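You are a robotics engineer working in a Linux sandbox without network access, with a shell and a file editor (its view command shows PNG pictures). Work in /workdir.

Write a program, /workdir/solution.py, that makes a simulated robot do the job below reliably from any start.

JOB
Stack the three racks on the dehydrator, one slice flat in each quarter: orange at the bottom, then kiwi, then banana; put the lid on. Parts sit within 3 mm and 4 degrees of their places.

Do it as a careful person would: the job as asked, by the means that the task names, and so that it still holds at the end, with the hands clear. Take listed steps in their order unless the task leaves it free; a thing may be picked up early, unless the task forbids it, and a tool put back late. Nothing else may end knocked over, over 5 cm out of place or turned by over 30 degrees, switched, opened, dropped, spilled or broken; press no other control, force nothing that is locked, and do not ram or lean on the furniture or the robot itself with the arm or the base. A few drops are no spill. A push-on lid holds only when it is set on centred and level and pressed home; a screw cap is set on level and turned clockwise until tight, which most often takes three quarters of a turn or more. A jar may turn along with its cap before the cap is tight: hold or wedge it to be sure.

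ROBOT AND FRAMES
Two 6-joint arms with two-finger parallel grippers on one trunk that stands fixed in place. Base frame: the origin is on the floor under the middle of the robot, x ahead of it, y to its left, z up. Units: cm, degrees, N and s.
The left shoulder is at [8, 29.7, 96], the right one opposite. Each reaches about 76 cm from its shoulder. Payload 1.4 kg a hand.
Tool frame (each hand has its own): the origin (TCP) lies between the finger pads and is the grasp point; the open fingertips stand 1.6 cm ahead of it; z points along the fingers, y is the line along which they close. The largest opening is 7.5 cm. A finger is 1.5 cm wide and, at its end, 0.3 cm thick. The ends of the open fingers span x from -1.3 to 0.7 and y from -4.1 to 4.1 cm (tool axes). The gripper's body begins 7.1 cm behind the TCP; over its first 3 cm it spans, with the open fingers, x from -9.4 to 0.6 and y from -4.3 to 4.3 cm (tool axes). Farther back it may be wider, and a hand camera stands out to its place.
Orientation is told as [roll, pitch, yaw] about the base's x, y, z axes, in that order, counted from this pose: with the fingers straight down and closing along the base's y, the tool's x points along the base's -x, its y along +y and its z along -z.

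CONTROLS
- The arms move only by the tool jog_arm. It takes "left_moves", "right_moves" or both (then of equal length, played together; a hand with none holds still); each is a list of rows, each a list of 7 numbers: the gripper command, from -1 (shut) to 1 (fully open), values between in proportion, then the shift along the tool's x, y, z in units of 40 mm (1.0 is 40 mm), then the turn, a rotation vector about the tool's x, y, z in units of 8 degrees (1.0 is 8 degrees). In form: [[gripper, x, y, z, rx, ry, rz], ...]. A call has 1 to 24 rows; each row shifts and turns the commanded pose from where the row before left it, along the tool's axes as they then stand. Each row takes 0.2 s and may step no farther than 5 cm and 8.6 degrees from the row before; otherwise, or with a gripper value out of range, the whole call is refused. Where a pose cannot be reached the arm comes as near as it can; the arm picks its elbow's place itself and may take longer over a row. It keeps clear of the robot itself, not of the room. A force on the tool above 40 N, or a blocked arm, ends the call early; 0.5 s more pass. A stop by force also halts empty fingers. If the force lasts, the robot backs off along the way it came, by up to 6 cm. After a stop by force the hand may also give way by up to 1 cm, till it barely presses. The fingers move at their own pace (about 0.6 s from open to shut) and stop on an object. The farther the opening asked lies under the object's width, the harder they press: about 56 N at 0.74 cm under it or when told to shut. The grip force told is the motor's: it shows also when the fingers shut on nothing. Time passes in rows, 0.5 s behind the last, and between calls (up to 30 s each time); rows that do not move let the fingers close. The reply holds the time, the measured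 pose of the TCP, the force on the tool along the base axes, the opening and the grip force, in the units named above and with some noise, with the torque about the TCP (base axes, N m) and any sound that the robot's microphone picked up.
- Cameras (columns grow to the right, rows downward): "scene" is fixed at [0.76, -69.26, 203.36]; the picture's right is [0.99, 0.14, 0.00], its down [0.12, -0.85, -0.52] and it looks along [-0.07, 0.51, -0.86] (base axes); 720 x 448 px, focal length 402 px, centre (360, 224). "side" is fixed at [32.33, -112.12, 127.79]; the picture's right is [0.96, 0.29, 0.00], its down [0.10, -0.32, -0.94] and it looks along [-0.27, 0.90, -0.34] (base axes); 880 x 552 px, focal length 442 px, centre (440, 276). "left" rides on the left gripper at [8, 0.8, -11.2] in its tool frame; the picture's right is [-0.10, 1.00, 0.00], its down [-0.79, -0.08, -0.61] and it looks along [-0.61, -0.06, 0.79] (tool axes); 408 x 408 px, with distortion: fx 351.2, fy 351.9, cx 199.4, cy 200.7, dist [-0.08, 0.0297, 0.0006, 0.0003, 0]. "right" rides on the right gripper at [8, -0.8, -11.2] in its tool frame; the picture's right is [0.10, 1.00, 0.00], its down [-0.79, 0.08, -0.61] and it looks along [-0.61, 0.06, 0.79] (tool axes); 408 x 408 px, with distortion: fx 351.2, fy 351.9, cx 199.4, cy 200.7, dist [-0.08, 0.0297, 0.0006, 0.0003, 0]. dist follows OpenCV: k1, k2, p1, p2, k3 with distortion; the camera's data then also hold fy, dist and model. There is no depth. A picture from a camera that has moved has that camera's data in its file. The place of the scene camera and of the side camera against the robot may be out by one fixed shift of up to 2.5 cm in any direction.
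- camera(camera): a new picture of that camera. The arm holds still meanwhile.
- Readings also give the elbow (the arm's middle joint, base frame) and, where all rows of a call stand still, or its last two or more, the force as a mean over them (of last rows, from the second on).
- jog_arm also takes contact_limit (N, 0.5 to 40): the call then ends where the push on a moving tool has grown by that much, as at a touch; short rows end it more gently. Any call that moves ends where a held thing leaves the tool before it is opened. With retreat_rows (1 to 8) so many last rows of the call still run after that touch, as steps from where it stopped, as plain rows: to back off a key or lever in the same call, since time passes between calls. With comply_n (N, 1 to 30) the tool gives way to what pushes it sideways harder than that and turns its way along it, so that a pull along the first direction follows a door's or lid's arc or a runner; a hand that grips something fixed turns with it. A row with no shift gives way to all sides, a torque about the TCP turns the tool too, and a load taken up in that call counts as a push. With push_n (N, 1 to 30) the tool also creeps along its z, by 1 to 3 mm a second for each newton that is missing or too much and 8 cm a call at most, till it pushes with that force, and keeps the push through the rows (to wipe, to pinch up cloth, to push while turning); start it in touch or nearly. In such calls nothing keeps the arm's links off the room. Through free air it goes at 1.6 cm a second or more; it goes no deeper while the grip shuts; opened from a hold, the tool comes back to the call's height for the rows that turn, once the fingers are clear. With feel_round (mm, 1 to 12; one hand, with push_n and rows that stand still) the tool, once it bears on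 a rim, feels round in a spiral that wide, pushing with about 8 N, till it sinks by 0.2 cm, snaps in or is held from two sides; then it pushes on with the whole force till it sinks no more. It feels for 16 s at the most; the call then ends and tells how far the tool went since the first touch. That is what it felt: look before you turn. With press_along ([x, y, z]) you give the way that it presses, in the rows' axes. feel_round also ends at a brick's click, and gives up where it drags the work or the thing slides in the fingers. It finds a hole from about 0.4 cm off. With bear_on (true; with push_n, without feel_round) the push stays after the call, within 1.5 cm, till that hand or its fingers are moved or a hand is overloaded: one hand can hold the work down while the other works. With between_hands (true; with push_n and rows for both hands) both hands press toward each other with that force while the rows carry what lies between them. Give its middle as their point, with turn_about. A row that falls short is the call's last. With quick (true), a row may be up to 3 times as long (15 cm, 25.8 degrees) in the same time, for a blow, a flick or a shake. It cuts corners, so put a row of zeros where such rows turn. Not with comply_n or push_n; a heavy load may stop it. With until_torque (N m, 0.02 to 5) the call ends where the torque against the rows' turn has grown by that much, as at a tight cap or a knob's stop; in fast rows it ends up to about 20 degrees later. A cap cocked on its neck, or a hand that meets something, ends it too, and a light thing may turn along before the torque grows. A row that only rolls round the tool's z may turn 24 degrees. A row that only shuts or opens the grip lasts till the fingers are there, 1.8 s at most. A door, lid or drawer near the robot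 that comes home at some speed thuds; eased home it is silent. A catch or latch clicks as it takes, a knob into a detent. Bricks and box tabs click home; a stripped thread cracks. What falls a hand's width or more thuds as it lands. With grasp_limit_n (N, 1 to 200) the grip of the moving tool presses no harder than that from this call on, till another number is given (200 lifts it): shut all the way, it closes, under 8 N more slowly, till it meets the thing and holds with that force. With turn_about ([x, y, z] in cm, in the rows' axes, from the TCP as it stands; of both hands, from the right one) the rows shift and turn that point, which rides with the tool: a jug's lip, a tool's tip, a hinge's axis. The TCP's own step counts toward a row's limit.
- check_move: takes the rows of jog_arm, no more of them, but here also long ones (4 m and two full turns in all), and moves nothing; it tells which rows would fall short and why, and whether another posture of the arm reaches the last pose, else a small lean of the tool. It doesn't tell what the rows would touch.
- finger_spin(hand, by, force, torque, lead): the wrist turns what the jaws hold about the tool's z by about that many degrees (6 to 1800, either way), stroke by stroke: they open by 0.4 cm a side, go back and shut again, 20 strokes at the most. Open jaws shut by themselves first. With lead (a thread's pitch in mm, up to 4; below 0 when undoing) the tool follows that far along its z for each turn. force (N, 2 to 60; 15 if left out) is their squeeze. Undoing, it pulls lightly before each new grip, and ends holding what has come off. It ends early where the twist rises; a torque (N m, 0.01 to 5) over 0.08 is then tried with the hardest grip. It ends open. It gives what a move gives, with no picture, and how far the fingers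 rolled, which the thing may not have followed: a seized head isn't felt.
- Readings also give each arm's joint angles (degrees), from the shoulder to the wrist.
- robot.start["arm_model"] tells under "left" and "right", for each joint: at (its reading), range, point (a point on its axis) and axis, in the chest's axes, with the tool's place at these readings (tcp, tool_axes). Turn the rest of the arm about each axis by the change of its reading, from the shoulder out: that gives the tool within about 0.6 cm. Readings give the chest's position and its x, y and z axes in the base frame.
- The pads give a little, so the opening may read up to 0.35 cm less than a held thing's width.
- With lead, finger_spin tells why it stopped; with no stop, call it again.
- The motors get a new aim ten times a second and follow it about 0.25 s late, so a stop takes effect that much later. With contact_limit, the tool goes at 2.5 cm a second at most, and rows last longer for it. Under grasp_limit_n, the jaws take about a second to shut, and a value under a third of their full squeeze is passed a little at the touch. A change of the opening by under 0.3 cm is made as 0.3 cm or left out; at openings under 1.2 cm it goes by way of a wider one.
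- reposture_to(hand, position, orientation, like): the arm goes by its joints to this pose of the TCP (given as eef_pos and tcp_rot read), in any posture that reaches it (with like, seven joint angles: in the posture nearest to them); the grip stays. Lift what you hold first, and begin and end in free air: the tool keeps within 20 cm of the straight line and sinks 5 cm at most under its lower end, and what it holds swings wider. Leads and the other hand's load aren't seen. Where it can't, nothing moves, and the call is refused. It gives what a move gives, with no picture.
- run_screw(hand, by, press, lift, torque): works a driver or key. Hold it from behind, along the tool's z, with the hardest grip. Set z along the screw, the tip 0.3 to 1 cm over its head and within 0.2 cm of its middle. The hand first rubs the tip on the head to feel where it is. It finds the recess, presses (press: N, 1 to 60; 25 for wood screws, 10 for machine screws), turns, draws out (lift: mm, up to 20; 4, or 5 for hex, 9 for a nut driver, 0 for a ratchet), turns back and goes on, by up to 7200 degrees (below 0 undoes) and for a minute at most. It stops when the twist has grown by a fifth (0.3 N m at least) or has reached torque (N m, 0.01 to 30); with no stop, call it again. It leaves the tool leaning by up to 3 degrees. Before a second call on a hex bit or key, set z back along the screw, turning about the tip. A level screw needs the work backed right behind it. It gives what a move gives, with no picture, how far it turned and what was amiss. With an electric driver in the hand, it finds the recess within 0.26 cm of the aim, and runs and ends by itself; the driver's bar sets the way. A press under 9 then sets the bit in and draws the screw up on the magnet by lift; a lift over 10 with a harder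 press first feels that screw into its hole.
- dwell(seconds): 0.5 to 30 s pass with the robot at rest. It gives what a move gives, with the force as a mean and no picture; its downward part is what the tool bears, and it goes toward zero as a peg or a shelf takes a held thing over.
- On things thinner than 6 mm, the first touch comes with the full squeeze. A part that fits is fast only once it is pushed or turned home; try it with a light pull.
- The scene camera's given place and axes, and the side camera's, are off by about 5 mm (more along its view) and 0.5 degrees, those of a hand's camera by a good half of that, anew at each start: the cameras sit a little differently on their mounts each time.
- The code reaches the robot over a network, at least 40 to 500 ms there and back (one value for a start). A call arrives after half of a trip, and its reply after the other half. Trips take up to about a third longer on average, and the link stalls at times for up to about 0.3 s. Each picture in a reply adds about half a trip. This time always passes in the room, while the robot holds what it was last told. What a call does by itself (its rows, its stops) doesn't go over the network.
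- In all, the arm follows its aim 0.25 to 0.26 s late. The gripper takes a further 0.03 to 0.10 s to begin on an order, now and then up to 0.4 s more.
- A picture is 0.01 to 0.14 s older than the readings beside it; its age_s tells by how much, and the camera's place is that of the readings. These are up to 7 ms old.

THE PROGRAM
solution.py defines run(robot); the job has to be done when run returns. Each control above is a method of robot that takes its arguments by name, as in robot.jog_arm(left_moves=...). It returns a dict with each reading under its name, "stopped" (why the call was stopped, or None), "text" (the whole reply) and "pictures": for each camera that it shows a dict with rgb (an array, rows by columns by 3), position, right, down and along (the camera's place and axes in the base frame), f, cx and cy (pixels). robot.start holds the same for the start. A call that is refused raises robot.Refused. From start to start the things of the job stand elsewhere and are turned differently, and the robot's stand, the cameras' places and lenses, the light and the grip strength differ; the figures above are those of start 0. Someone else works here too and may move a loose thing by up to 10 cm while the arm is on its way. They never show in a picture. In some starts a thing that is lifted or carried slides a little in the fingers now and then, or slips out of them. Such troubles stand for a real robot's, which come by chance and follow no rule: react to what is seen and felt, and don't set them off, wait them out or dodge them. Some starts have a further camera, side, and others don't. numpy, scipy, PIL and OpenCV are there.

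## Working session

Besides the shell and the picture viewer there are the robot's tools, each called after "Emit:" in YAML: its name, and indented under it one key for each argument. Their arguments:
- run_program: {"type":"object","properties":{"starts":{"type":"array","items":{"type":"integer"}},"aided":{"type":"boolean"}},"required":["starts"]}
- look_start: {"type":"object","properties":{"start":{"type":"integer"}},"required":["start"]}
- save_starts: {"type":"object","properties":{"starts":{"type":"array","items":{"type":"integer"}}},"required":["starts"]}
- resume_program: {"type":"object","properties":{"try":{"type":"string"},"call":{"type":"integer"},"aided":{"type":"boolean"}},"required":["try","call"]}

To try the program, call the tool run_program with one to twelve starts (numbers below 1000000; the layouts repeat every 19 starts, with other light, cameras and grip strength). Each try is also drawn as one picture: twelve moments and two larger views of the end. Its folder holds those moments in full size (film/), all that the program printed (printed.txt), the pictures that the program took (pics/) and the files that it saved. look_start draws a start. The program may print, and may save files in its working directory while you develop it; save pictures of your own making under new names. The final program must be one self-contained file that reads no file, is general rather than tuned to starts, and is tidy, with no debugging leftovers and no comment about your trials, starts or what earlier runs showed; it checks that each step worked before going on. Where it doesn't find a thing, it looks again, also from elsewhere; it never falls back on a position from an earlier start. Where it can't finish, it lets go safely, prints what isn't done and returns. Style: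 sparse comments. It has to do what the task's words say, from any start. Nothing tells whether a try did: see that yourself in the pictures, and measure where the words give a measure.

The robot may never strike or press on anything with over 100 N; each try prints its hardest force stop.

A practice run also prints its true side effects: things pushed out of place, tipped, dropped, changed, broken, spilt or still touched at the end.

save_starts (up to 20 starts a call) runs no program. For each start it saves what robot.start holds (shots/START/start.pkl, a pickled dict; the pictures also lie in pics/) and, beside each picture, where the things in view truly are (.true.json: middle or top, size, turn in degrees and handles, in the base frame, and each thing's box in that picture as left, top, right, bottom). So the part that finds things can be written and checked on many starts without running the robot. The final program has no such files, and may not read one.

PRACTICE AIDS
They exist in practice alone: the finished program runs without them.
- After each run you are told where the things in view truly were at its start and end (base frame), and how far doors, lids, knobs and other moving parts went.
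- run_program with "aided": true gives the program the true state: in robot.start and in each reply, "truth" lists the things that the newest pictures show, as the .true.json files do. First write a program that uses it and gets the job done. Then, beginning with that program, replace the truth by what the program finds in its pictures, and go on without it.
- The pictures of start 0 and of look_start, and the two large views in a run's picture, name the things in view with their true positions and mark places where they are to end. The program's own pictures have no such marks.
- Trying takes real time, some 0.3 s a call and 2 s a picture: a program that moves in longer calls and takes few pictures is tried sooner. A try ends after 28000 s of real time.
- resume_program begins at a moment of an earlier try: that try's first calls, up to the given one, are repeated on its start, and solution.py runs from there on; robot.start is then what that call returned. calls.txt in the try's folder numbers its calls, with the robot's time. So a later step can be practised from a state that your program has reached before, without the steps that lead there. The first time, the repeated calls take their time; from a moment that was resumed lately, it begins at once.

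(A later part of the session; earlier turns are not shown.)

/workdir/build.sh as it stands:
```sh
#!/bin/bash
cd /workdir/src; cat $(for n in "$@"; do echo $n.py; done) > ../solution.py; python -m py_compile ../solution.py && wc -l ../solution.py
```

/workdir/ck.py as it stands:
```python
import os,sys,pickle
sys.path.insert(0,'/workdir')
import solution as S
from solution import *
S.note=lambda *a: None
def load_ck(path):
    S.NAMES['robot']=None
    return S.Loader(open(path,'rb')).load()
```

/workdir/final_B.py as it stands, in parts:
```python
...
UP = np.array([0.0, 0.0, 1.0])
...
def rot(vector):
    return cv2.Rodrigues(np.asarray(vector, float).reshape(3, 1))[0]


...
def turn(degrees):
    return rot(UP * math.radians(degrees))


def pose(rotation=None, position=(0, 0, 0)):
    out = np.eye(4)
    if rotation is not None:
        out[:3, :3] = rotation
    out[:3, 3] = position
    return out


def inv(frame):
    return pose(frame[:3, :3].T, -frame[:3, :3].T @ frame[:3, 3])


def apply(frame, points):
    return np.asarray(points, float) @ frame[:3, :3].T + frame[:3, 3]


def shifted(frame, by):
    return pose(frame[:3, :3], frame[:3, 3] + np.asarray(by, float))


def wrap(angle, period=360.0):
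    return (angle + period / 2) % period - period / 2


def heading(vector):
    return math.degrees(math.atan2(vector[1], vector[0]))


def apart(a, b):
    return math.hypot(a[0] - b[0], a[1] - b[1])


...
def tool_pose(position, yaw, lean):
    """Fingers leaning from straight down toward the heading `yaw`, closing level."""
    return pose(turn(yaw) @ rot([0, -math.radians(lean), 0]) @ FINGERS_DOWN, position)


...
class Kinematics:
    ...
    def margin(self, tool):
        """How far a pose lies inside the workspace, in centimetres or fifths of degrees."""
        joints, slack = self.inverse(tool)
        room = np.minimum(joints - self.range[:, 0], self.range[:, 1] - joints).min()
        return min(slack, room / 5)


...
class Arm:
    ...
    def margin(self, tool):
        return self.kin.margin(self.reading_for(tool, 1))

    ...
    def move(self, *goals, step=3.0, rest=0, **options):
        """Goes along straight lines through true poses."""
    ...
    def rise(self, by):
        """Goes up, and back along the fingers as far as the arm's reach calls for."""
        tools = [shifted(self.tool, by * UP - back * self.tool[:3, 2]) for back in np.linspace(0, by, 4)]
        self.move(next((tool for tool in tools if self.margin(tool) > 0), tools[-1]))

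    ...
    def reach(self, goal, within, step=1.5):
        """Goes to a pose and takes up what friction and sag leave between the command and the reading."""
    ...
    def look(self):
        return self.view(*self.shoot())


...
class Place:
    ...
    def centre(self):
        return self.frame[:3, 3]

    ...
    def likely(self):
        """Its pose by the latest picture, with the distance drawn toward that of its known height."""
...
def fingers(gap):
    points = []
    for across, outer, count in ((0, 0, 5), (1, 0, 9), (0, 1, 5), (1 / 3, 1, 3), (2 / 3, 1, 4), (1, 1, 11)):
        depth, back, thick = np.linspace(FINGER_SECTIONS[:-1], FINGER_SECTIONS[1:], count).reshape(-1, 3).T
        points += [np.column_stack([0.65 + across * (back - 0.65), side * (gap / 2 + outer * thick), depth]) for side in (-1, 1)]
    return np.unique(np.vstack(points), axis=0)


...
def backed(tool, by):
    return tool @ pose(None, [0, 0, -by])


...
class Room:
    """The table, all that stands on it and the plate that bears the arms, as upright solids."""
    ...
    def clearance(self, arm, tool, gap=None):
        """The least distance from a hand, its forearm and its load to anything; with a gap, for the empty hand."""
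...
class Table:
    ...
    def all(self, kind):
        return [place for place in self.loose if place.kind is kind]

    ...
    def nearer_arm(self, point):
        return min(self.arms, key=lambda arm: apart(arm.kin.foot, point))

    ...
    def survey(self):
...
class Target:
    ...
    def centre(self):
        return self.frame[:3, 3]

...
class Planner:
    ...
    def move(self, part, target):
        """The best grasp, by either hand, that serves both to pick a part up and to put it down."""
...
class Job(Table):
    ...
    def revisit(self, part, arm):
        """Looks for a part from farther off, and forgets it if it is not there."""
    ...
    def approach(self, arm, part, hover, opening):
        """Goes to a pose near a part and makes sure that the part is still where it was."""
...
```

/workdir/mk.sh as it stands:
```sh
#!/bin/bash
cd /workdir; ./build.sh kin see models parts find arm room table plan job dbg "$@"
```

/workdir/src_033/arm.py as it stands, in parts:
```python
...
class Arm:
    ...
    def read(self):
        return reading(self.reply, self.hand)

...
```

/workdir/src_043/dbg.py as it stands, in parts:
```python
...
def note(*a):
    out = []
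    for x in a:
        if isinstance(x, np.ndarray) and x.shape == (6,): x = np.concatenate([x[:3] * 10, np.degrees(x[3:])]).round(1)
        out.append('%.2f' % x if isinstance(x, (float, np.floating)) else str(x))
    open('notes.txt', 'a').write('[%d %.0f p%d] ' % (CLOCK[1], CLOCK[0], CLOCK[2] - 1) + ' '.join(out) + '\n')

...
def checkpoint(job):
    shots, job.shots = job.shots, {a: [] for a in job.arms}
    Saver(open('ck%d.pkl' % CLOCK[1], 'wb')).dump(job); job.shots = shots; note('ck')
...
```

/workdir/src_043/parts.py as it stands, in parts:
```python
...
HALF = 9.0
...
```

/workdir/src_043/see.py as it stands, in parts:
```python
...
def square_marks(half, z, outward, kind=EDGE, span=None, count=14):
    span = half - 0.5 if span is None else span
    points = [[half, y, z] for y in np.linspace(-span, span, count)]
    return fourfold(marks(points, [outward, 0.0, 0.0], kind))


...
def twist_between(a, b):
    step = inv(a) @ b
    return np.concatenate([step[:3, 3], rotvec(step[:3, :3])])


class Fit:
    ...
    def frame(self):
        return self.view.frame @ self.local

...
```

View /workdir/v/g.png

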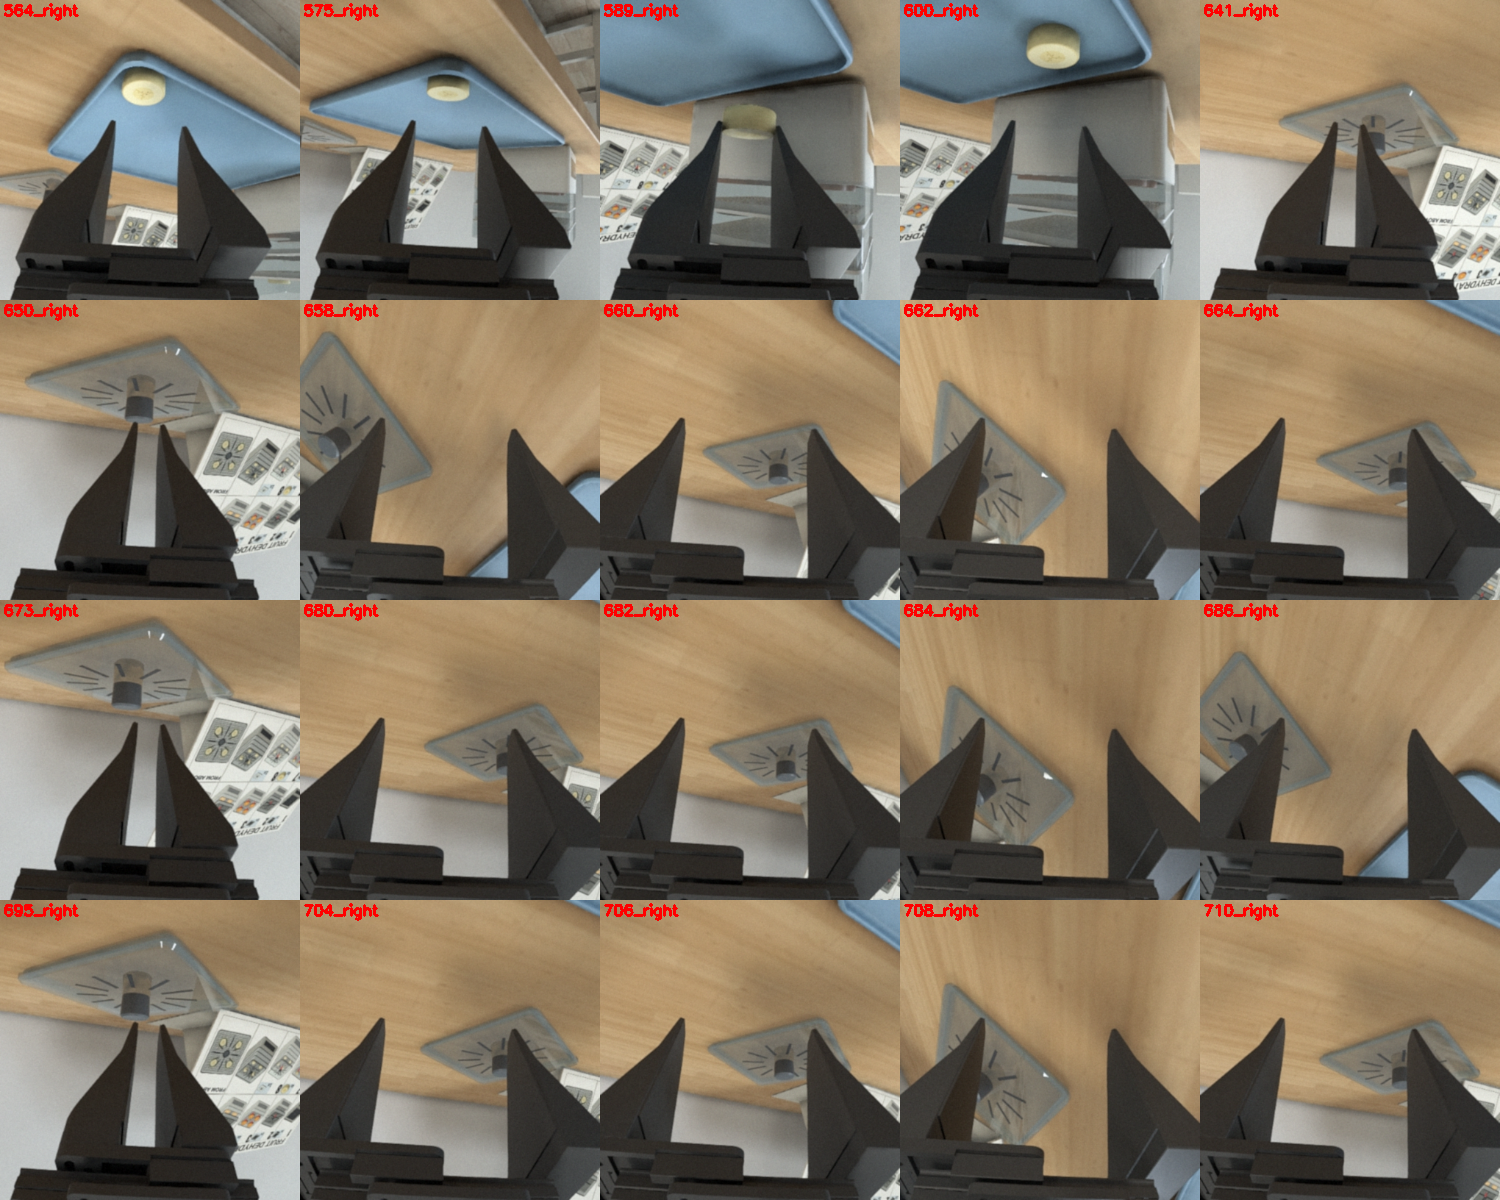

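```bash
cd /workdir && sed -n '/^class Lid/,/^class Tray/p' src/parts.py | head -90; sed -n '/^class Rack/,/def /p' src/parts.py; cat src/models.py; cat src/exp14.py src/exp15.py
```

```text
class Lid:
    """Its origin is the middle of the top of the plate."""

    name, origin, top, period, pattern = "lid", 1.45, 0.0, 30, 7.5
    post, inner, outer = (1.46, 2.4), 3.18, 6.65
    width, spare, ease, bite, squeeze, hold = 2.92, 2.6, 0.6, 1.5, 30, 0.8
    solids = [block(HALF, HALF, 0, floor=True), block(0, 0, post[1], radius=post[0])]

    @classmethod
    def shade(cls, x, y):
        out = np.hypot(x, y)
        aside = out * np.radians(abs(wrap(np.degrees(np.arctan2(y, x)), 30)))
        return np.select([out < 1.5, (out > cls.inner) & (out < cls.outer) & (aside < 0.16)], [0.7, 0.5], 1.0)

    @classmethod
    def marks(cls, eye):
        rows = []
        for out in circle(1, 0, 12):
            rows.append(marks(np.outer(np.linspace(cls.inner + 0.4, cls.outer - 0.4, 6), out), np.cross(UP, out), LINE, 0.3))
            rows += [marks(out * cls.inner, -out, EDGE), marks(out * cls.outer, out, EDGE)]
        rows = np.vstack(rows)
        return rows[in_sight(rows, eye, post=(1.9, 2.6))]

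    @staticmethod
    def rim(view, local):
        """How clearly fine lines run along the sides; the slots leave open which way these face."""
        bands = np.array([square_marks(half, 0, 1, span=7.6, count=40)[:, :3] for half in np.linspace(8.0, 9.2, 13)])
        spots = view.pixels(apply(local, bands))
        logs, free = np.log(view.sample(smooth(view.rgb, 0.6), spots) + 10), view.sample(view.free, spots)
        shown = free[2:] * free[:-2]
        steps = np.tanh((logs[2:] - logs[:-2]) / 0.04) * shown[..., None]
        return np.mean(abs(steps.reshape(-1, 4, 40, 3).sum(axis=2)).sum(axis=(1, 2)) / (shown.sum(axis=1) + 10))

    @classmethod
    def measure(cls, view, guess):
        fit = Fit(view, inv(view.frame) @ guess, 1.5, 4)
        for reach in (14, 8, 5, 3, 2):
            fit.refine(cls.marks(fit.eye), reach, limit=0.9, faint=0.08)
        if fit.share < 0.7 or fit.count < 30:
            return None
        return fit.turned(max((0, 30, -30), key=lambda by: cls.rim(view, fit.local @ pose(turn(by))) * (1 if by else 1.3)))


class Tray:
class Rack:
    """Its origin is the middle of the top of the floor."""

    name, origin, top, period, pattern = "rack", 0.4, 3.6, 90, 6.8
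    post, pitch = (1.3, 2.65), 0.7
    width, spare, ease, bite, squeeze, hold = 2.6, 2.9, 0.6, 1.3, 30, 0.6
    quarters = square_grid([-4.38, 4.38])
    lattice = square_grid(np.arange(-10.5, 11) * pitch)
    solids = [block(HALF, HALF, 0, floor=True), *fence(HALF, HALF, 0.4, top), *fence(HALF, HALF, 0.9, 0.6),
              block(HALF, 0.13, 0.4), block(0.13, HALF, 0.4), block(0, 0, post[1], radius=post[0])]

    @staticmethod
    def shade(x, y):


# ---------------------------------------------------------------- the hand as its camera sees it

FINGER_BACK = np.array([[0.65, 0, 1.6], [-0.42, 0, 1.6], [-3.8, 0, -3.26]])
FINGER_FRONT = np.array([[0.65, 0.3, 1.6], [0.65, 0.74, -0.95], [0.65, 2.1, -4.1]])


def finger(points, gap, side):
    return (np.asarray(points, float) + [0, gap / 2, 0]) * [1, side, 1]


def finger_marks(gap):
    rows = []
    for side in (-1, 1):
        for outline, outward in ((FINGER_BACK, -side), (FINGER_FRONT, side)):
            corners = finger(outline, gap, side)
            for a, b in zip(corners, corners[1:]):
                rows.append(marks(np.linspace(a, b, 10)[1:-1], [0.0, outward, 0.0], EDGE, along=b - a))
        rows.append(marks(finger([[0.65, y, 1.6] for y in (0.1, 0.15, 0.2)], gap, side), UP, EDGE, along=[0, 1, 0]))
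    return np.vstack(rows)


def hide_hand(view, mount, gap, margin=3):
    to_camera = inv(mount)
    for side in (-1, 1):
        tip = [*FINGER_BACK, *FINGER_FRONT[:2]]
        root = [FINGER_BACK[2], [-6, 0, -6.3], *FINGER_FRONT[1:], [0.65, 3.1, -6.3]]
        for part in (tip, root):
            view.hide(apply(to_camera, finger(part, gap, side)), margin)
    view.hide(apply(to_camera, [[0.65, y, z] for y in (-8, 0, 8) for z in (-6.0, -9.0)]), margin)


def find_mount(pictures, mount, gap):
    """The camera's true place on the hand, from the outline of the fingers."""
    brightest = np.max([picture["rgb"] for picture in pictures], axis=0)
    view = View({**pictures[0], "rgb": brightest}, mount)
    view.rgb = np.minimum(view.rgb, 1.1 * np.percentile(view.gray[:140], 50))
    fit = Fit(view, inv(mount), 0.6, 0.3)
    for reach in (32, 20, 10, 5, 2.5):
        fit.refine(finger_marks(gap), reach)
    return inv(fit.local), fit.share

def EXP(job):
    job.survey(); checkpoint(job)
    rng = np.random.default_rng(1)
    def rd(s): return '%.2f/%.1f%s' % (arm.gap, arm.reply[arm.hand + '_grasp_force'], '!' if s else '')
    def g(o, f=None, n=2):
        arm.opening = o
        return rd(arm.send([arm.aim] * n, **({'grasp_limit_n': f} if f else {})))
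    for fruit, depth in ((ORANGE, 0.2), (KIWI, 0.3), (BANANA, 0.27)):
      for index, part in enumerate(sorted(job.all(fruit), key=lambda p: -p.centre[1])):
        arm = job.nearer_arm(part.centre + [0, 6, 0])
        m = Planner(job).merits(arm, part, part) - abs(LEANS - 24)[:, None] / 30
        if not np.isfinite(m.max()): continue
        i, j = np.unravel_index(m.argmax(), m.shape); yaw, lean = YAWS[j], LEANS[i]
        try:
            job.approach(arm, part, backed(grasp_on(fruit, part.frame, yaw, lean), 6), fruit.width + 1.1)
            goal = grasp_on(fruit, part.likely, yaw, lean)
            job.reach(arm, backed(goal, 1.8), 0.2); job.reach(arm, goal, 0.12, step=0.6)
        except Trouble as t: note('TROUBLE', t); continue
        out = []; land = fruit.width - depth
        for n in range(18):
            if index % 2:
                g(land + 0.62, 200, 1); a = g(land + 0.31, None, 1); b = g(land, None, 1)
            else:
                a = g(fruit.width + fruit.ease, 200); b = g(fruit.width - fruit.bite, fruit.squeeze)
            c = rd(arm.move(shifted(goal, 0.8 * UP), shifted(goal, 0.05 * UP), step=0.8, rest=1))
            out.append(a[:4] + '>' + b + '>' + c)
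            if '!' in c: arm.move(goal)
            g(fruit.width + 0.6, None, 1)
            arm.opening = fruit.width + 1.1; arm.move(goal @ pose(None, [0, rng.uniform(-.12, .12), 0]), grasp_limit_n=200)
        note('GRIP', fruit.name[0], index % 2, arm.hand[0], lean, '%.0f,%.0f' % tuple(part.centre[:2]), *out)
        arm.move(backed(goal, 4))

def EXP(job):
    job.survey(); checkpoint(job)
    rng = np.random.default_rng(1)
    def rd(s): return '%.2f/%.1f%s' % (arm.gap, arm.reply[arm.hand + '_grasp_force'], '!' if s else '')
    def g(o, f=None, n=2):
        arm.opening = o
        return rd(arm.send([arm.aim] * n, **({'grasp_limit_n': f} if f else {})))
    for fruit, depth in ((ORANGE, 0.07), (KIWI, 0.0), (BANANA, 0.03)):
      for index, part in enumerate(sorted(job.all(fruit), key=lambda p: -p.centre[1])):
        arm = job.nearer_arm(part.centre + [0, 6, 0])
        m = Planner(job).merits(arm, part, part) - abs(LEANS - 24)[:, None] / 30
        if not np.isfinite(m.max()): continue
        i, j = np.unravel_index(m.argmax(), m.shape); yaw, lean = YAWS[j], LEANS[i]
        try:
            job.approach(arm, part, backed(grasp_on(fruit, part.frame, yaw, lean), 6), fruit.width + 1.1)
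            goal = grasp_on(fruit, part.likely, yaw, lean)
            job.reach(arm, backed(goal, 1.8), 0.2); job.reach(arm, goal, 0.12, step=0.6)
        except Trouble as t: note('TROUBLE', t); continue
        out = []; land = fruit.width - depth
        for n in range(12 if fruit is KIWI else 22):
            if index % 2:
                a = g(fruit.width + depth, 200, 1); b = g(arm.gap - 0.21, None, 1)
            else:
                a = g(fruit.width + min(fruit.ease, .37), 200); b = g(2.0, 1.0)
            c = rd(arm.move(shifted(goal, 0.8 * UP), shifted(goal, 0.05 * UP), step=0.8, rest=1))
            out.append(a[:4] + '>' + b + '>' + c)
            if '!' in c: arm.move(goal)
            g(fruit.width + 0.6, None, 1)
            arm.opening = fruit.width + 1.1; arm.move(goal @ pose(None, [0, rng.uniform(-.12, .12), 0]), grasp_limit_n=200)
        note('GRIP', fruit.name[0], index % 2, arm.hand[0], lean, '%.0f,%.0f' % tuple(part.centre[:2]), *out)
        arm.move(backed(goal, 4))
```

```bash
cd /workdir && ./mk.sh && cat > u2.py <<'E'
from ck import *
job=load_ck('runs/043_start226/ck564.pkl') if os.path.exists('runs/043_start226/ck564.pkl') else None
import glob
if job is None:
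    f=sorted(glob.glob('runs/043_start226/ck*.pkl'),key=lambda f:abs(int(f.split('ck')[-1][:-4])-560))[0]; print(f); job=load_ck(f)
arm=job.right
print(arm.kin.foot, arm.kin.range, arm.kin.wrist, arm.kin.upper, arm.kin.fore, arm.kin.link, job.height)
room=Room([],job.height)
for roll in (0,30,60,90,120,180):
  out=[]
  for lean in (20,28,35,40,44,48,52,56,60,65):
    best_=None
    for r in np.arange(50,80,0.1):
        t=tool_pose((0,0,0),0,lean)@pose(turn(roll))
        t=shifted(t,arm.kin.foot*[1,1,0]+[r,0,job.height+1.0]-apply(t,[0.1,0,1.6]))
        if arm.kin.margin(t)>0.3: best_=(r,room.clearance(arm,shifted(t,0*UP),0.0))
    out.append('%d:%s'%(lean,best_ and '%.1f(%.1f)'%best_))
  print(roll,*out)
E
python3 u2.py; cp final_B.py solution.py
```

```text
2402 ../solution.py
runs/043_start226/ck562.pkl
[  6.02 -30.01  91.93] [[-148.  173.]
 [ -88.  118.]
 [   2.  175.]
 [ -88.   88.]
 [   2.  178.]
 [-118.  118.]] [ -4.41   0.   -16.63] 26.395526140283476 25.217016584581923 7.402772760000358 73.99010047860912
0 20:57.6(1.8) 28:61.2(1.7) 35:64.2(1.7) 40:66.3(1.6) 44:67.8(1.6) 48:69.3(1.6) 52:70.7(0.8) 56:71.9(-0.4) 60:73.0(-1.5) 65:74.2(-2.9)
30 20:58.1(1.8) 28:61.7(1.7) 35:64.7(1.6) 40:66.7(1.6) 44:68.2(1.6) 48:69.6(1.5) 52:71.0(1.5) 56:72.2(0.6) 60:73.2(-0.5) 65:74.4(-1.9)
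60 20:59.6(1.8) 28:63.1(1.7) 35:66.0(1.7) 40:67.9(1.7) 44:69.3(1.6) 48:70.6(1.6) 52:71.8(1.6) 56:72.9(1.6) 60:73.8(1.5) 65:74.8(0.8)
90 20:61.8(1.9) 28:65.1(1.9) 35:67.8(1.8) 40:69.5(1.8) 44:70.8(1.8) 48:72.0(1.8) 52:73.0(1.8) 56:73.9(1.5) 60:74.6(0.8) 65:75.3(-0.1)
120 20:64.0(1.8) 28:67.0(1.8) 35:64.6(1.7) 40:62.4(1.7) 44:60.2(1.1) 48:57.8(0.2) 52:55.1(-0.6) 56:52.1(-1.4) 60:None 65:None
180 20:None 28:None 35:None 40:None 44:None 48:None 52:None 56:None 60:None 65:None
```

```bash
cd /workdir && sed -n '/^def square_marks/,/^def /p' src/see.py src/parts.py | head -20; cat src/exp21.py; cat > src/exp26.py <<'E'

def EXP(job):
    job.survey(); checkpoint(job)
    lid = job.all(Lid)[0]; arm = job.nearer_arm(lid.centre)
    job.revisit(lid, arm)
    note('LID', lid.centre, lid.yaw, apart(lid.centre, arm.kin.foot))
    for lean, roll, gap in ((52, 40, 1.8), (52, 15, 4.5), (52, 25, 2.8), (52, 60, 1.3), (56, 90, 1.25), (58, 40, 1.7), (58, 60, 1.3), (58, 25, 2.6), (52, 0, 1.3)):
      for again in range(2):
        options = []
        for side, point, aside in itertools.product((-1, 1), apply(lid.frame, square_marks(HALF - 0.6, 0, 1, span=8, count=17)[:, :3]), (-10, 0, 10)):
            flat = tool_pose((0, 0, 0), heading(point - arm.kin.foot) + aside, lean)
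            tool = flat @ pose(turn(side * roll))
            tips = sorted(apply(tool, [[0.65, y, 1.6] for y in (-gap / 2, gap / 2)]), key=lambda p: p[2])
            tool = shifted(tool, point - tips[1])
            low = apply(tool, fingers(gap)); low = low[low[:, 2] < point[2] - 0.05]
            off = abs(apply(inv(lid.frame), low)[:, :2]).max(axis=1).min() - HALF if len(low) else 0
            if arm.margin(tool) > 0.3 and job.room().clearance(arm, tool, gap) > -0.3:
                options.append((min(off, 0.6) - apart(point, arm.kin.foot) / 10 - abs(aside) / 100, off, side, tool))
        if not options: note('none', lean, roll, gap); break
        _, off, side, start = max(options, key=lambda o: o[0])
        planned = lid.centre.copy()
        try:
            job.approach(arm, lid, shifted(backed(start, 3), 3 * UP), gap)
        except Trouble as t:
            note('TROUBLE', t); continue
        start = shifted(start, lid.likely[:3, 3] - planned); before = lid.frame.copy()
        way = turn(heading(arm.kin.foot - start[:3, 3]))[:, 0]
        spin = pose(turn(side * roll)); press = inv(spin) @ pose(rot([0, math.radians(4), 0]), [1.9, 0, 0.3]) @ spin
        try:
            arm.reach(shifted(start, 0.5 * UP), 0.2)
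        except Trouble as t:
            note('TROUBLE', t); arm.rise(3); break
        arm.move(start, start @ press, step=0.5, rest=1); a = arm.tool; F = arm.reply[arm.hand + '_ft_force']; arm.look()
        arm.move(shifted(start, 1.8 * way) @ press, step=0.5, rest=1); b = arm.tool; arm.look()
        arm.move(arm.tool, shifted(arm.tool, 3.5 * UP), step=1.5)
        job.revisit(lid, arm)
        note('TRY', lean, side * roll, gap, 'off', off, 'r', apart(start[:3, 3], arm.kin.foot), 'pressed', twist_between(start, a), F, 'hand', (b - start)[:3, 3], 'lid', lid.centre - before[:3, 3], wrap(lid.yaw - heading(before[:3, 0])))
        break
E
./mk.sh exp26
```

```text
def square_marks(half, z, outward, kind=EDGE, span=None, count=14):
    span = half - 0.5 if span is None else span
    points = [[half, y, z] for y in np.linspace(-span, span, count)]
    return fourfold(marks(points, [outward, 0.0, 0.0], kind))


def square_grid(steps, z=0.0):

_travel = Job.travel; DONE_AT = set()
def travel(self, arm, path):
    if arm.held and not isinstance(arm.held[0].kind, Fruit) and len(self.stack) not in DONE_AT and apart((path[-1] @ arm.held[1])[:3, 3], self.top.centre) < 1:
        DONE_AT.add(len(self.stack))
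        rng = np.random.default_rng(int(abs(LOG[0][2]['left_eef_pos'][0] * 100 + LOG[0][2]['right_eef_pos'][1] * 1000)) + len(self.stack))
        last = int(abs(LOG[0][2]['left_eef_pos'][0] * 100)) % 5 + 1
        d = rng.uniform(1, 7.5) if len(self.stack) < last else rng.uniform(9, 17)
        fine = [(k, between(a, b, s)) for k, (a, b) in enumerate(zip([arm.tool] + path, path)) for s in np.linspace(0, 1, 10)]
        k, at = next((k, t) for k, t in fine if apart((t @ arm.held[1])[:3, 3], self.top.centre) < d)
        _travel(self, arm, path[:k] + [at])
        arm.grip(arm.gap + 0.5); arm.send([arm.aim] * 5)
        note('TROUBLE INJECT %.1f' % d, apply(inv(self.top.frame), (at @ arm.held[1])[:3, 3]))
        raise Trouble('injected')
    return _travel(self, arm, path)
Job.travel = travel
def fill(self, fruit):
    self.check_top(); return True
Job.fill = fill
2440 ../solution.py
```

Emit:
run_program:
  starts: [245,17,6]
  aided: true

```text
start 245: the program ran to its end; ended at 350 s after 160 calls; force stops 0; side effects: none; picture: runs/045_start245/film.png
truly, at the start (base frame, cm): dehydrator base middle [53.8, 21.7, 78.2], turned -106.0 degrees; drying rack middle [53.9, 42.9, 76.0], turned -101.0 degrees; orange slice middle [57.9, 4.8, 75.0], turned 81.0 degrees; orange slice middle [56.7, -2.5, 75.0], turned 131.0 degrees; orange slice middle [55.5, -9.8, 75.0], turned -179.0 degrees; orange slice middle [54.4, -17.1, 75.0], turned -129.0 degrees; drying rack middle [77.8, 41.2, 76.0], turned -92.0 degrees; kiwi slice middle [51.0, 5.9, 75.0], turned 81.0 degrees; kiwi slice middle [49.8, -1.4, 75.0], turned 131.0 degrees; kiwi slice middle [48.6, -8.7, 75.0], turned -179.0 degrees; kiwi slice middle [47.5, -16.0, 75.0],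 turned -129.0 degrees; drying rack middle [64.1, 73.0, 76.0], turned -47.0 degrees; banana slice middle [45.0, 6.9, 75.1], turned 81.0 degrees; banana slice middle [41.5, -1.5, 75.1], turned 93.0 degrees; banana slice middle [42.0, -9.5, 75.1], turned 158.0 degrees; banana slice middle [39.6, -16.5, 75.1], turned -108.0 degrees
truly, at the end (base frame, cm): dehydrator base middle [53.8, 21.7, 78.2], turned -106.0 degrees; drying rack middle [53.9, 42.9, 76.0], turned -101.0 degrees; orange slice middle [57.9, 4.8, 75.0], turned 81.0 degrees; orange slice middle [56.7, -2.5, 75.0], turned 131.0 degrees; orange slice middle [55.5, -9.8, 75.0], turned -179.0 degrees; orange slice middle [54.4, -17.1, 75.0], turned -129.0 degrees; drying rack middle [77.8, 41.2, 76.0], turned -92.0 degrees; kiwi slice middle [51.0, 5.9, 75.0], turned 81.0 degrees; kiwi slice middle [49.8, -1.4, 75.0], turned 131.0 degrees; kiwi slice middle [48.6, -8.7, 75.0], turned -179.0 degrees; kiwi slice middle [47.5, -16.0, 75.0], turned -129.0 degrees; drying rack middle [64.1, 73.0, 76.0], turned -47.0 degrees; banana slice middle [45.0, 6.9, 75.1], turned 81.0 degrees; banana slice middle [41.5, -1.5, 75.1], turned 93.0 degrees; banana slice middle [42.0, -9.5, 75.1], turned 158.0 degrees; banana slice middle [39.6, -16.5, 75.1], turned -108.0 degrees

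start 17: the program ran to its end; ended at 327 s after 157 calls; force stops 0; side effects: none; picture: runs/045_start17/film.png
truly, at the start (base frame, cm): dehydrator base middle [53.8, 21.7, 78.2], turned -106.0 degrees; drying rack middle [53.9, 42.9, 76.0], turned -101.0 degrees; orange slice middle [57.9, 4.8, 75.0], turned 81.0 degrees; orange slice middle [56.7, -2.5, 75.0], turned 131.0 degrees; orange slice middle [55.5, -9.8, 75.0], turned -179.0 degrees; orange slice middle [54.4, -17.1, 75.0], turned -129.0 degrees; drying rack middle [77.8, 41.2, 76.0], turned -92.0 degrees; kiwi slice middle [51.0, 5.9, 75.0], turned 81.0 degrees; kiwi slice middle [49.8, -1.4, 75.0], turned 131.0 degrees; kiwi slice middle [48.6, -8.7, 75.0], turned -179.0 degrees; kiwi slice middle [47.5, -16.0, 75.0], turned -129.0 degrees; drying rack middle [64.1, 73.0, 76.0], turned -47.0 degrees; banana slice middle [45.0, 6.9, 75.1], turned 81.0 degrees; banana slice middle [41.5, -1.5, 75.1], turned 93.0 degrees; banana slice middle [42.0, -9.5, 75.1], turned 158.0 degrees; banana slice middle [39.6, -16.5, 75.1], turned -108.0 degrees
truly, at the end (base frame, cm): dehydrator base middle [53.8, 21.7, 78.2], turned -106.0 degrees; drying rack middle [53.9, 42.9, 76.0], turned -101.0 degrees; orange slice middle [57.7, 4.7, 75.0], turned 80.0 degrees; orange slice middle [56.3, -2.5, 75.0], turned 130.0 degrees; orange slice middle [55.0, -9.8, 75.0], turned 180.0 degrees; orange slice middle [53.7, -17.1, 75.0], turned -130.0 degrees; drying rack middle [77.8, 41.2, 76.0], turned -92.0 degrees; kiwi slice middle [50.8, 6.0, 75.0], turned 80.0 degrees; kiwi slice middle [49.5, -1.3, 75.0], turned 130.0 degrees; kiwi slice middle [48.1, -8.6, 75.0], turned 180.0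 degrees; kiwi slice middle [46.8, -15.8, 75.0], turned -130.0 degrees; drying rack middle [64.1, 73.0, 76.0], turned -47.0 degrees; banana slice middle [44.9, 7.1, 75.1], turned 80.0 degrees; banana slice middle [41.2, -1.2, 75.1], turned 92.0 degrees; banana slice middle [41.5, -9.2, 75.1], turned 157.0 degrees; banana slice middle [38.9, -16.1, 75.1], turned -109.0 degrees

start 6: the program ran to its end; ended at 308 s after 160 calls; force stops 0; side effects: none; picture: runs/045_start6/film.png
truly, at the start (base frame, cm): dehydrator base middle [53.6, 19.1, 78.2], turned -82.0 degrees; drying rack middle [47.8, 40.6, 76.0], turned -86.0 degrees; orange slice middle [57.2, 1.4, 75.0], turned 92.0 degrees; orange slice middle [57.5, -6.0, 75.0], turned 142.0 degrees; orange slice middle [57.7, -13.3, 75.0], turned -168.0 degrees; orange slice middle [58.0, -20.7, 75.0], turned -118.0 degrees; drying rack middle [72.1, 43.9, 76.0], turned 17.0 degrees; kiwi slice middle [50.2, 1.2, 75.0], turned 92.0 degrees; kiwi slice middle [50.5, -6.2, 75.0], turned 142.0 degrees; kiwi slice middle [50.7, -13.6, 75.0], turned -168.0 degrees; kiwi slice middle [51.0, -21.0, 75.0], turned -118.0 degrees; drying rack middle [46.9, 62.8, 76.0], turned -101.0 degrees; banana slice middle [44.2, 1.0, 75.1], turned 92.0 degrees; banana slice middle [44.5, -6.4, 75.1], turned 142.0 degrees; banana slice middle [44.7, -13.8, 75.1], turned -168.0 degrees; banana slice middle [45.0, -21.2, 75.1], turned -118.0 degrees
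truly, at the end (base frame, cm): dehydrator base middle [53.6, 19.1, 78.2], turned -82.0 degrees; drying rack middle [47.8, 40.6, 76.0], turned -86.0 degrees; orange slice middle [56.9, 1.3, 75.0], turned 91.0 degrees; orange slice middle [57.1, -6.1, 75.0], turned 141.0 degrees; orange slice middle [57.3, -13.5, 75.0], turned -169.0 degrees; orange slice middle [57.5, -20.9, 75.0], turned -119.0 degrees; drying rack middle [72.1, 43.9, 76.0], turned 17.0 degrees; kiwi slice middle [49.9, 1.1, 75.0], turned 91.0 degrees; kiwi slice middle [50.1, -6.3, 75.0], turned 141.0 degrees; kiwi slice middle [50.3, -13.7, 75.0], turned -168.0 degrees; kiwi slice middle [50.4, -21.1, 75.0], turned -118.0 degrees; drying rack middle [46.9, 62.8, 76.0], turned -101.0 degrees; banana slice middle [43.9, 1.0, 75.1], turned 91.0 degrees; banana slice middle [44.1, -6.4, 75.1], turned 141.0 degrees; banana slice middle [44.3, -13.8, 75.1], turned -169.0 degrees; banana slice middle [44.5, -21.2, 75.1], turned -119.0 degrees
```

```bash
cd /workdir && cp final_B.py solution.py; for s in 245 17 6; do echo $s; grep -E "LID|TRY|none|TROUBLE|Error" runs/045_start$s/notes.txt | cut -c1-230; done
```

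```text
245
[59 152 p25] LID [ 78.56 -19.05  75.4 ] 50.10 73.37
[70 174 p29] TRY 52 40 1.80 off 0.84 r 60.76 pressed [-0.6 -0.1  3.3 -0.3  0.   0.4] [-1.8, 0.3, 5.3] hand [-1.45 -0.21 -0.44] lid [-0.01  0.    0.01] -0.07
[80 192 p33] TRY 52 -15 4.50 off 2.54 r 60.80 pressed [-1.9  0.4  4.3 -0.1 -0.  -0.2] [-1.4, -0.8, 5.3] hand [-1.41 -0.29 -0.5 ] lid [ 0.01 -0.03  0.02] -0.05
[90 210 p37] TRY 52 -25 2.80 off 1.34 r 60.61 pressed [-1.9 -0.2  4.4  0.   0.2 -0.3] [-1.2, -0.9, 4.6] hand [-1.29 -0.24 -0.53] lid [-0.   -0.02  0.01] -0.03
[103 235 p41] TRY 52 60 1.30 off 0.35 r 60.47 pressed [-0.6 -0.1  3.4  0.1  0.3 -0.1] [-2.1, -0.2, 4.4] hand [-1.35 -0.16 -0.48] lid [-0.01 -0.    0.01] -0.01
[115 266 p45] TRY 56 90 1.25 off -0.07 r 60.13 pressed [-0.8 -0.   3.6  0.2  0.   0.4] [0.5, 0.1, 3.2] hand [-1.57 -0.2  -0.3 ] lid [ 0.25  0.3  -0.1 ] 0.34
[126 287 p49] TRY 58 -40 1.70 off 0.77 r 61.21 pressed [-0.7  0.2  4.9 -0.1 -0.  -0.7] [0.9, 0.3, 3.6] hand [-1.15 -0.2  -0.52] lid [0.49 0.03 0.  ] -0.23
[137 304 p53] TRY 58 -60 1.30 off 0.28 r 61.06 pressed [ 0.5  0.3  2.3 -0.3  0.4 -0.2] [-3.3, 0.2, 3.8] hand [-1.4  -0.41 -0.4 ] lid [-0.11  0.43  0.07] 0.41
[147 322 p57] TRY 58 -25 2.60 off 1.16 r 61.13 pressed [-0.2  0.2  3.4 -0.2  0.4 -0.2] [-1.2, 0.4, 3.6] hand [-1.4  -0.34 -0.52] lid [-0.09  0.01  0.01] 0.21
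[158 342 p61] TRY 52 0 1.30 off 0 r 61.62 pressed [-0.2 -1.   2.6  0.1  0.2  0.1] [-0.6, -0.1, 4.8] hand [-2.36 -0.57 -1.43] lid [-0.03 -0.   -0.01] 0.03
17
[60 151 p25] LID [ 71.8  -25.01  75.28] 50.75 65.96
[70 169 p29] TRY 52 -40 1.80 off 0.87 r 53.05 pressed [-1.7 -1.6  4.3  0.3 -0.3 -0.1] [-0.9, 0.6, 5.7] hand [-1.22 -0.25 -0.34] lid [0.16 0.02 0.15] 0.00
[80 187 p33] TRY 52 -15 4.50 off 2.64 r 53.48 pressed [-2.6 -0.3  4.9  0.1 -0.3 -0.2] [-0.3, 0.6, 5.7] hand [-0.87 -0.16 -0.03] lid [ 0.03 -0.01  0.  ] -0.03
[90 206 p37] TRY 52 -25 2.80 off 1.56 r 53.40 pressed [-2.1 -1.3  4.8  0.4 -0.1 -0.3] [-0.3, -0.2, 4.8] hand [-1.36 -0.26 -0.4 ] lid [0.01 0.02 0.02] -0.01
[100 222 p41] TRY 52 -60 1.30 off 0.35 r 53.14 pressed [-0.6 -0.   2.6 -0.   0.1 -0.2] [-0.8, 0.5, 5.1] hand [-1.45 -0.22 -0.44] lid [ 0.01 -0.02  0.02] -0.02
[111 238 p45] TRY 56 -90 1.25 off -0.09 r 52.86 pressed [-0.4 -0.7  3.3  0.2 -0.1 -0.2] [-0.5, 0.7, 3.4] hand [-1.34 -0.25 -0.29] lid [ 0.64 -0.01  0.01] 0.67
[122 257 p49] TRY 58 -40 1.70 off 0.71 r 53.84 pressed [-1.8 -1.9  6.4  0.4 -0.4 -0.1] [0.5, 0.3, 4.0] hand [-1.18 -0.29 -0.43] lid [ 0.01 -0.02  0.01] -0.02
[135 282 p53] TRY 58 60 1.30 off 0.28 r 53.62 pressed [-1.5  1.3  5.5  0.1  0.2  0.2] [-2.5, 0.1, 4.6] hand [-1.04  0.04 -0.09] lid [-0.9  -0.04  0.  ] -1.40
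[145 301 p57] TRY 58 -25 2.60 off 1.42 r 52.97 pressed [-1.8 -0.6  5.5  0.2 -0.2 -0.3] [-1.9, -0.7, 5.1] hand [-1.2  -0.23 -0.42] lid [ 0.02 -0.04  0.01] -0.05
[155 319 p61] TRY 52 0 1.30 off 0 r 53.47 pressed [-2.7 -0.6  4.7  0.1 -0.4 -0.2] [-0.8, 0.2, 5.1] hand [-2.31 -0.22 -1.34] lid [ 0.    0.02 -0.01] 0.01
6
[59 137 p25] LID [ 77.62 -16.57  75.08] 16.18 72.85
[70 153 p29] TRY 52 -40 1.80 off 0.74 r 63.57 pressed [-0.6 -0.9  4.   0.3  0.  -0.4] [-1.1, 0.3, 5.3] hand [-1.01 -0.53 -0.12] lid [-0.02 -0.02  0.01] -0.05
[80 170 p33] TRY 52 -15 4.50 off 2.35 r 63.08 pressed [-0.5 -1.6  3.1  0.3  0.4 -0.3] [-1.7, -0.2, 2.6] hand [-1.38 -0.62 -0.51] lid [-0.01 -0.02  0.02] -0.01
[90 185 p37] TRY 52 -25 2.80 off 1.51 r 62.96 pressed [-0.6 -0.4  3.3  0.1  0.2 -0.2] [-1.5, -0.2, 5.3] hand [-1.31 -0.49 -0.47] lid [-0.01  0.    0.  ] 0.01
[107 207 p43] TRY 52 -60 1.30 off 0.20 r 62.45 pressed [-2.  -6.3  3.2  1.  -0.3 -0.6] [-1.8, -1.1, 7.4] hand [-1.31 -0.52 -0.38] lid [ 0.48 -0.09  0.  ] -1.65
[107 207 p43] TROUBLE the right arm has no free way
[107 207 p43] TROUBLE the right arm has no free way
[118 242 p47] TRY 58 -40 1.70 off 0.64 r 63.99 pressed [-0.2 -0.7  3.5 -0.1  0.5 -0.1] [-0.2, -0.4, 3.8] hand [-1.07 -0.49 -0.1 ] lid [-0.02  0.02  0.01] 0.11
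[136 266 p53] TRY 58 -60 1.30 off 0.02 r 63.14 pressed [-2.6 -6.2  3.1  0.6  0.1 -0.3] [-4.4, -0.2, 6.9] hand [-1.27 -0.59 -0.36] lid [ 0.38 -0.17  0.  ] -1.12
[147 282 p57] TRY 58 -25 2.60 off 1.25 r 63.99 pressed [-0.5 -1.1  5.3  0.3 -0.  -0.1] [-1.7, 0.1, 5.4] hand [-0.97 -0.49 -0.38] lid [ 0.01 -0.02  0.01] -0.06
[158 300 p61] TRY 52 0 1.30 off 0 r 64.32 pressed [-1.6 -0.3  5.   0.  -0.1 -0.1] [-2.0, -0.6, 3.8] hand [-2.12 -0.5  -1.42] lid [ 0.02  0.01 -0.  ] -0.01
```

```bash
cd /workdir && python3 -c "
import cv2,numpy as np
fs=['runs/045_start245/p%d.png'%k for k in (27,28,43,44,59,60)]
ims=[cv2.resize(cv2.imread(f)[40:300,70:330],None,fx=2,fy=2,interpolation=cv2.INTER_CUBIC) for f in fs]
cv2.imwrite('v/g.png',np.vstack([np.hstack(ims[:3]),np.hstack(ims[3:])]))"
```

```text
(no output)
```

View /workdir/v/g.png

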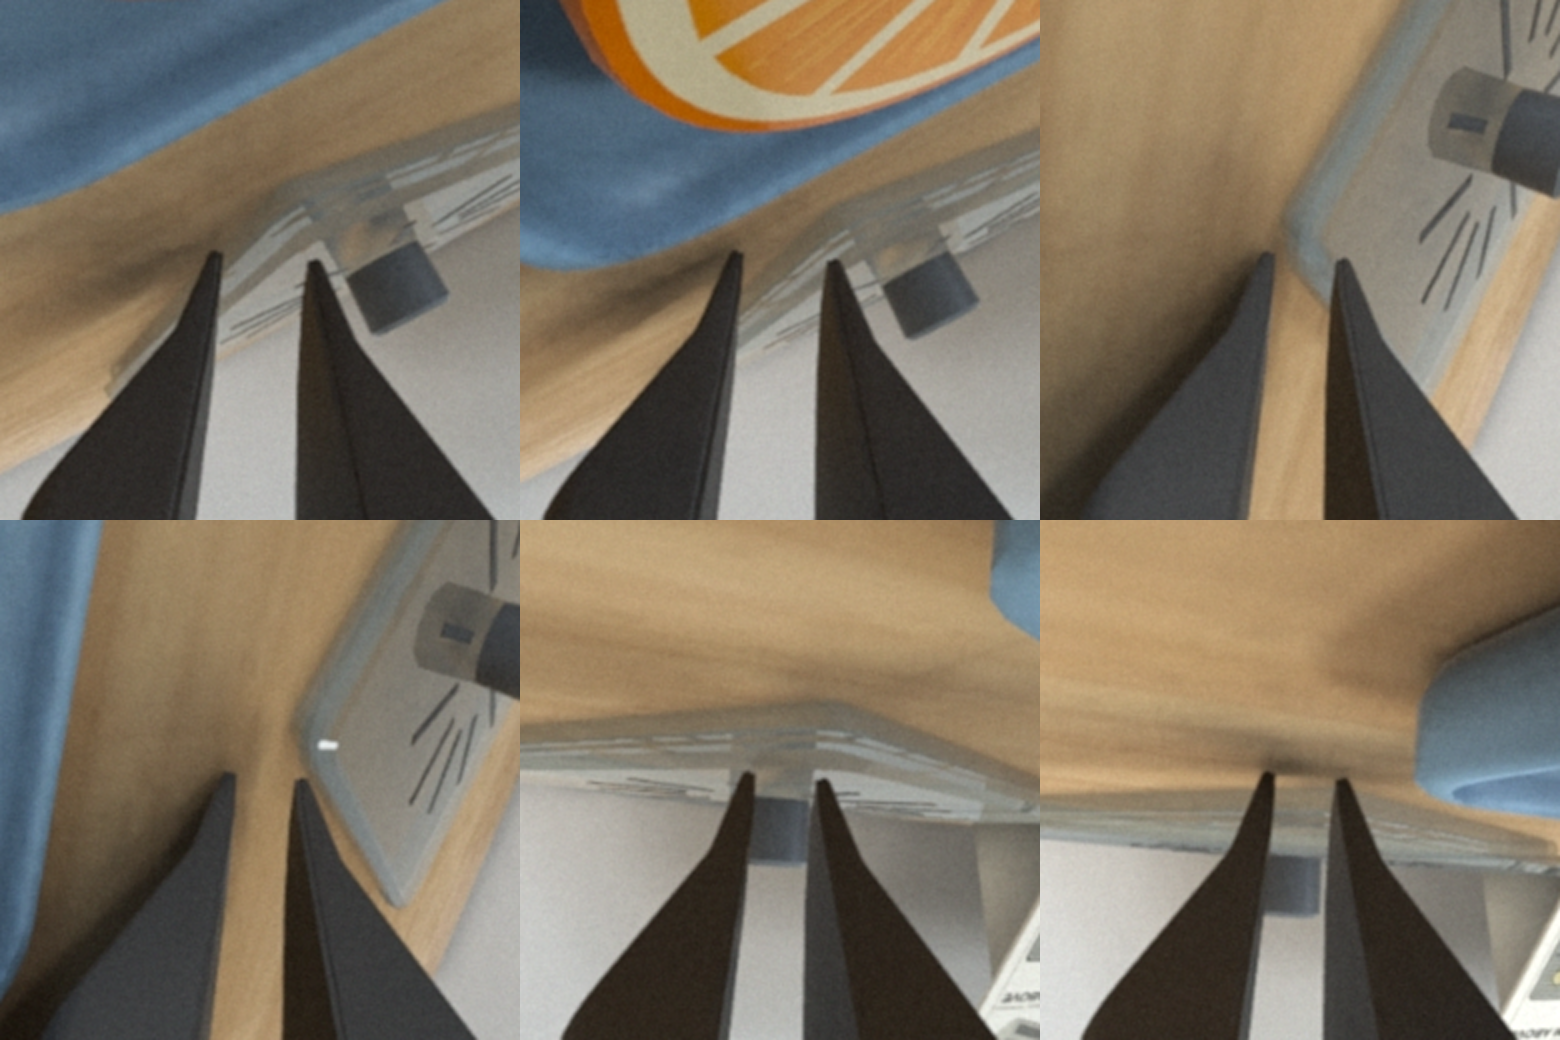

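```bash
cd /workdir && python3 - <<'E'
s=open('src/exp26.py').read()
a=s.index('for lean, roll, gap in'); b=s.index('\n',a)
s=s[:a]+'for lean, roll, gap in ((40, 90, 0), (48, 90, 0), (33, 110, 0), (42, 45, 0), (48, 48, 1.25), (46, 35, 1.6), (52, 40, 1.3), (44, 25, 2.2), (47, 0, 0), (44, 0, 0), (41, 0, 0)):'+s[b:]
s=s.replace("HALF - 0.6","HALF - (0.7 if gap else 1.0)").replace("min(off, 0.6) -","min(off, 0.5) * (gap > 0) -").replace("1.8 * way","1.6 * way").replace("point - tips[1]","point - tips[1] + 0.2 * UP * (gap == 0 and roll > 0)")
open('src/exp26.py','w').write(s)
E
./mk.sh exp26
```

```text
2440 ../solution.py
```

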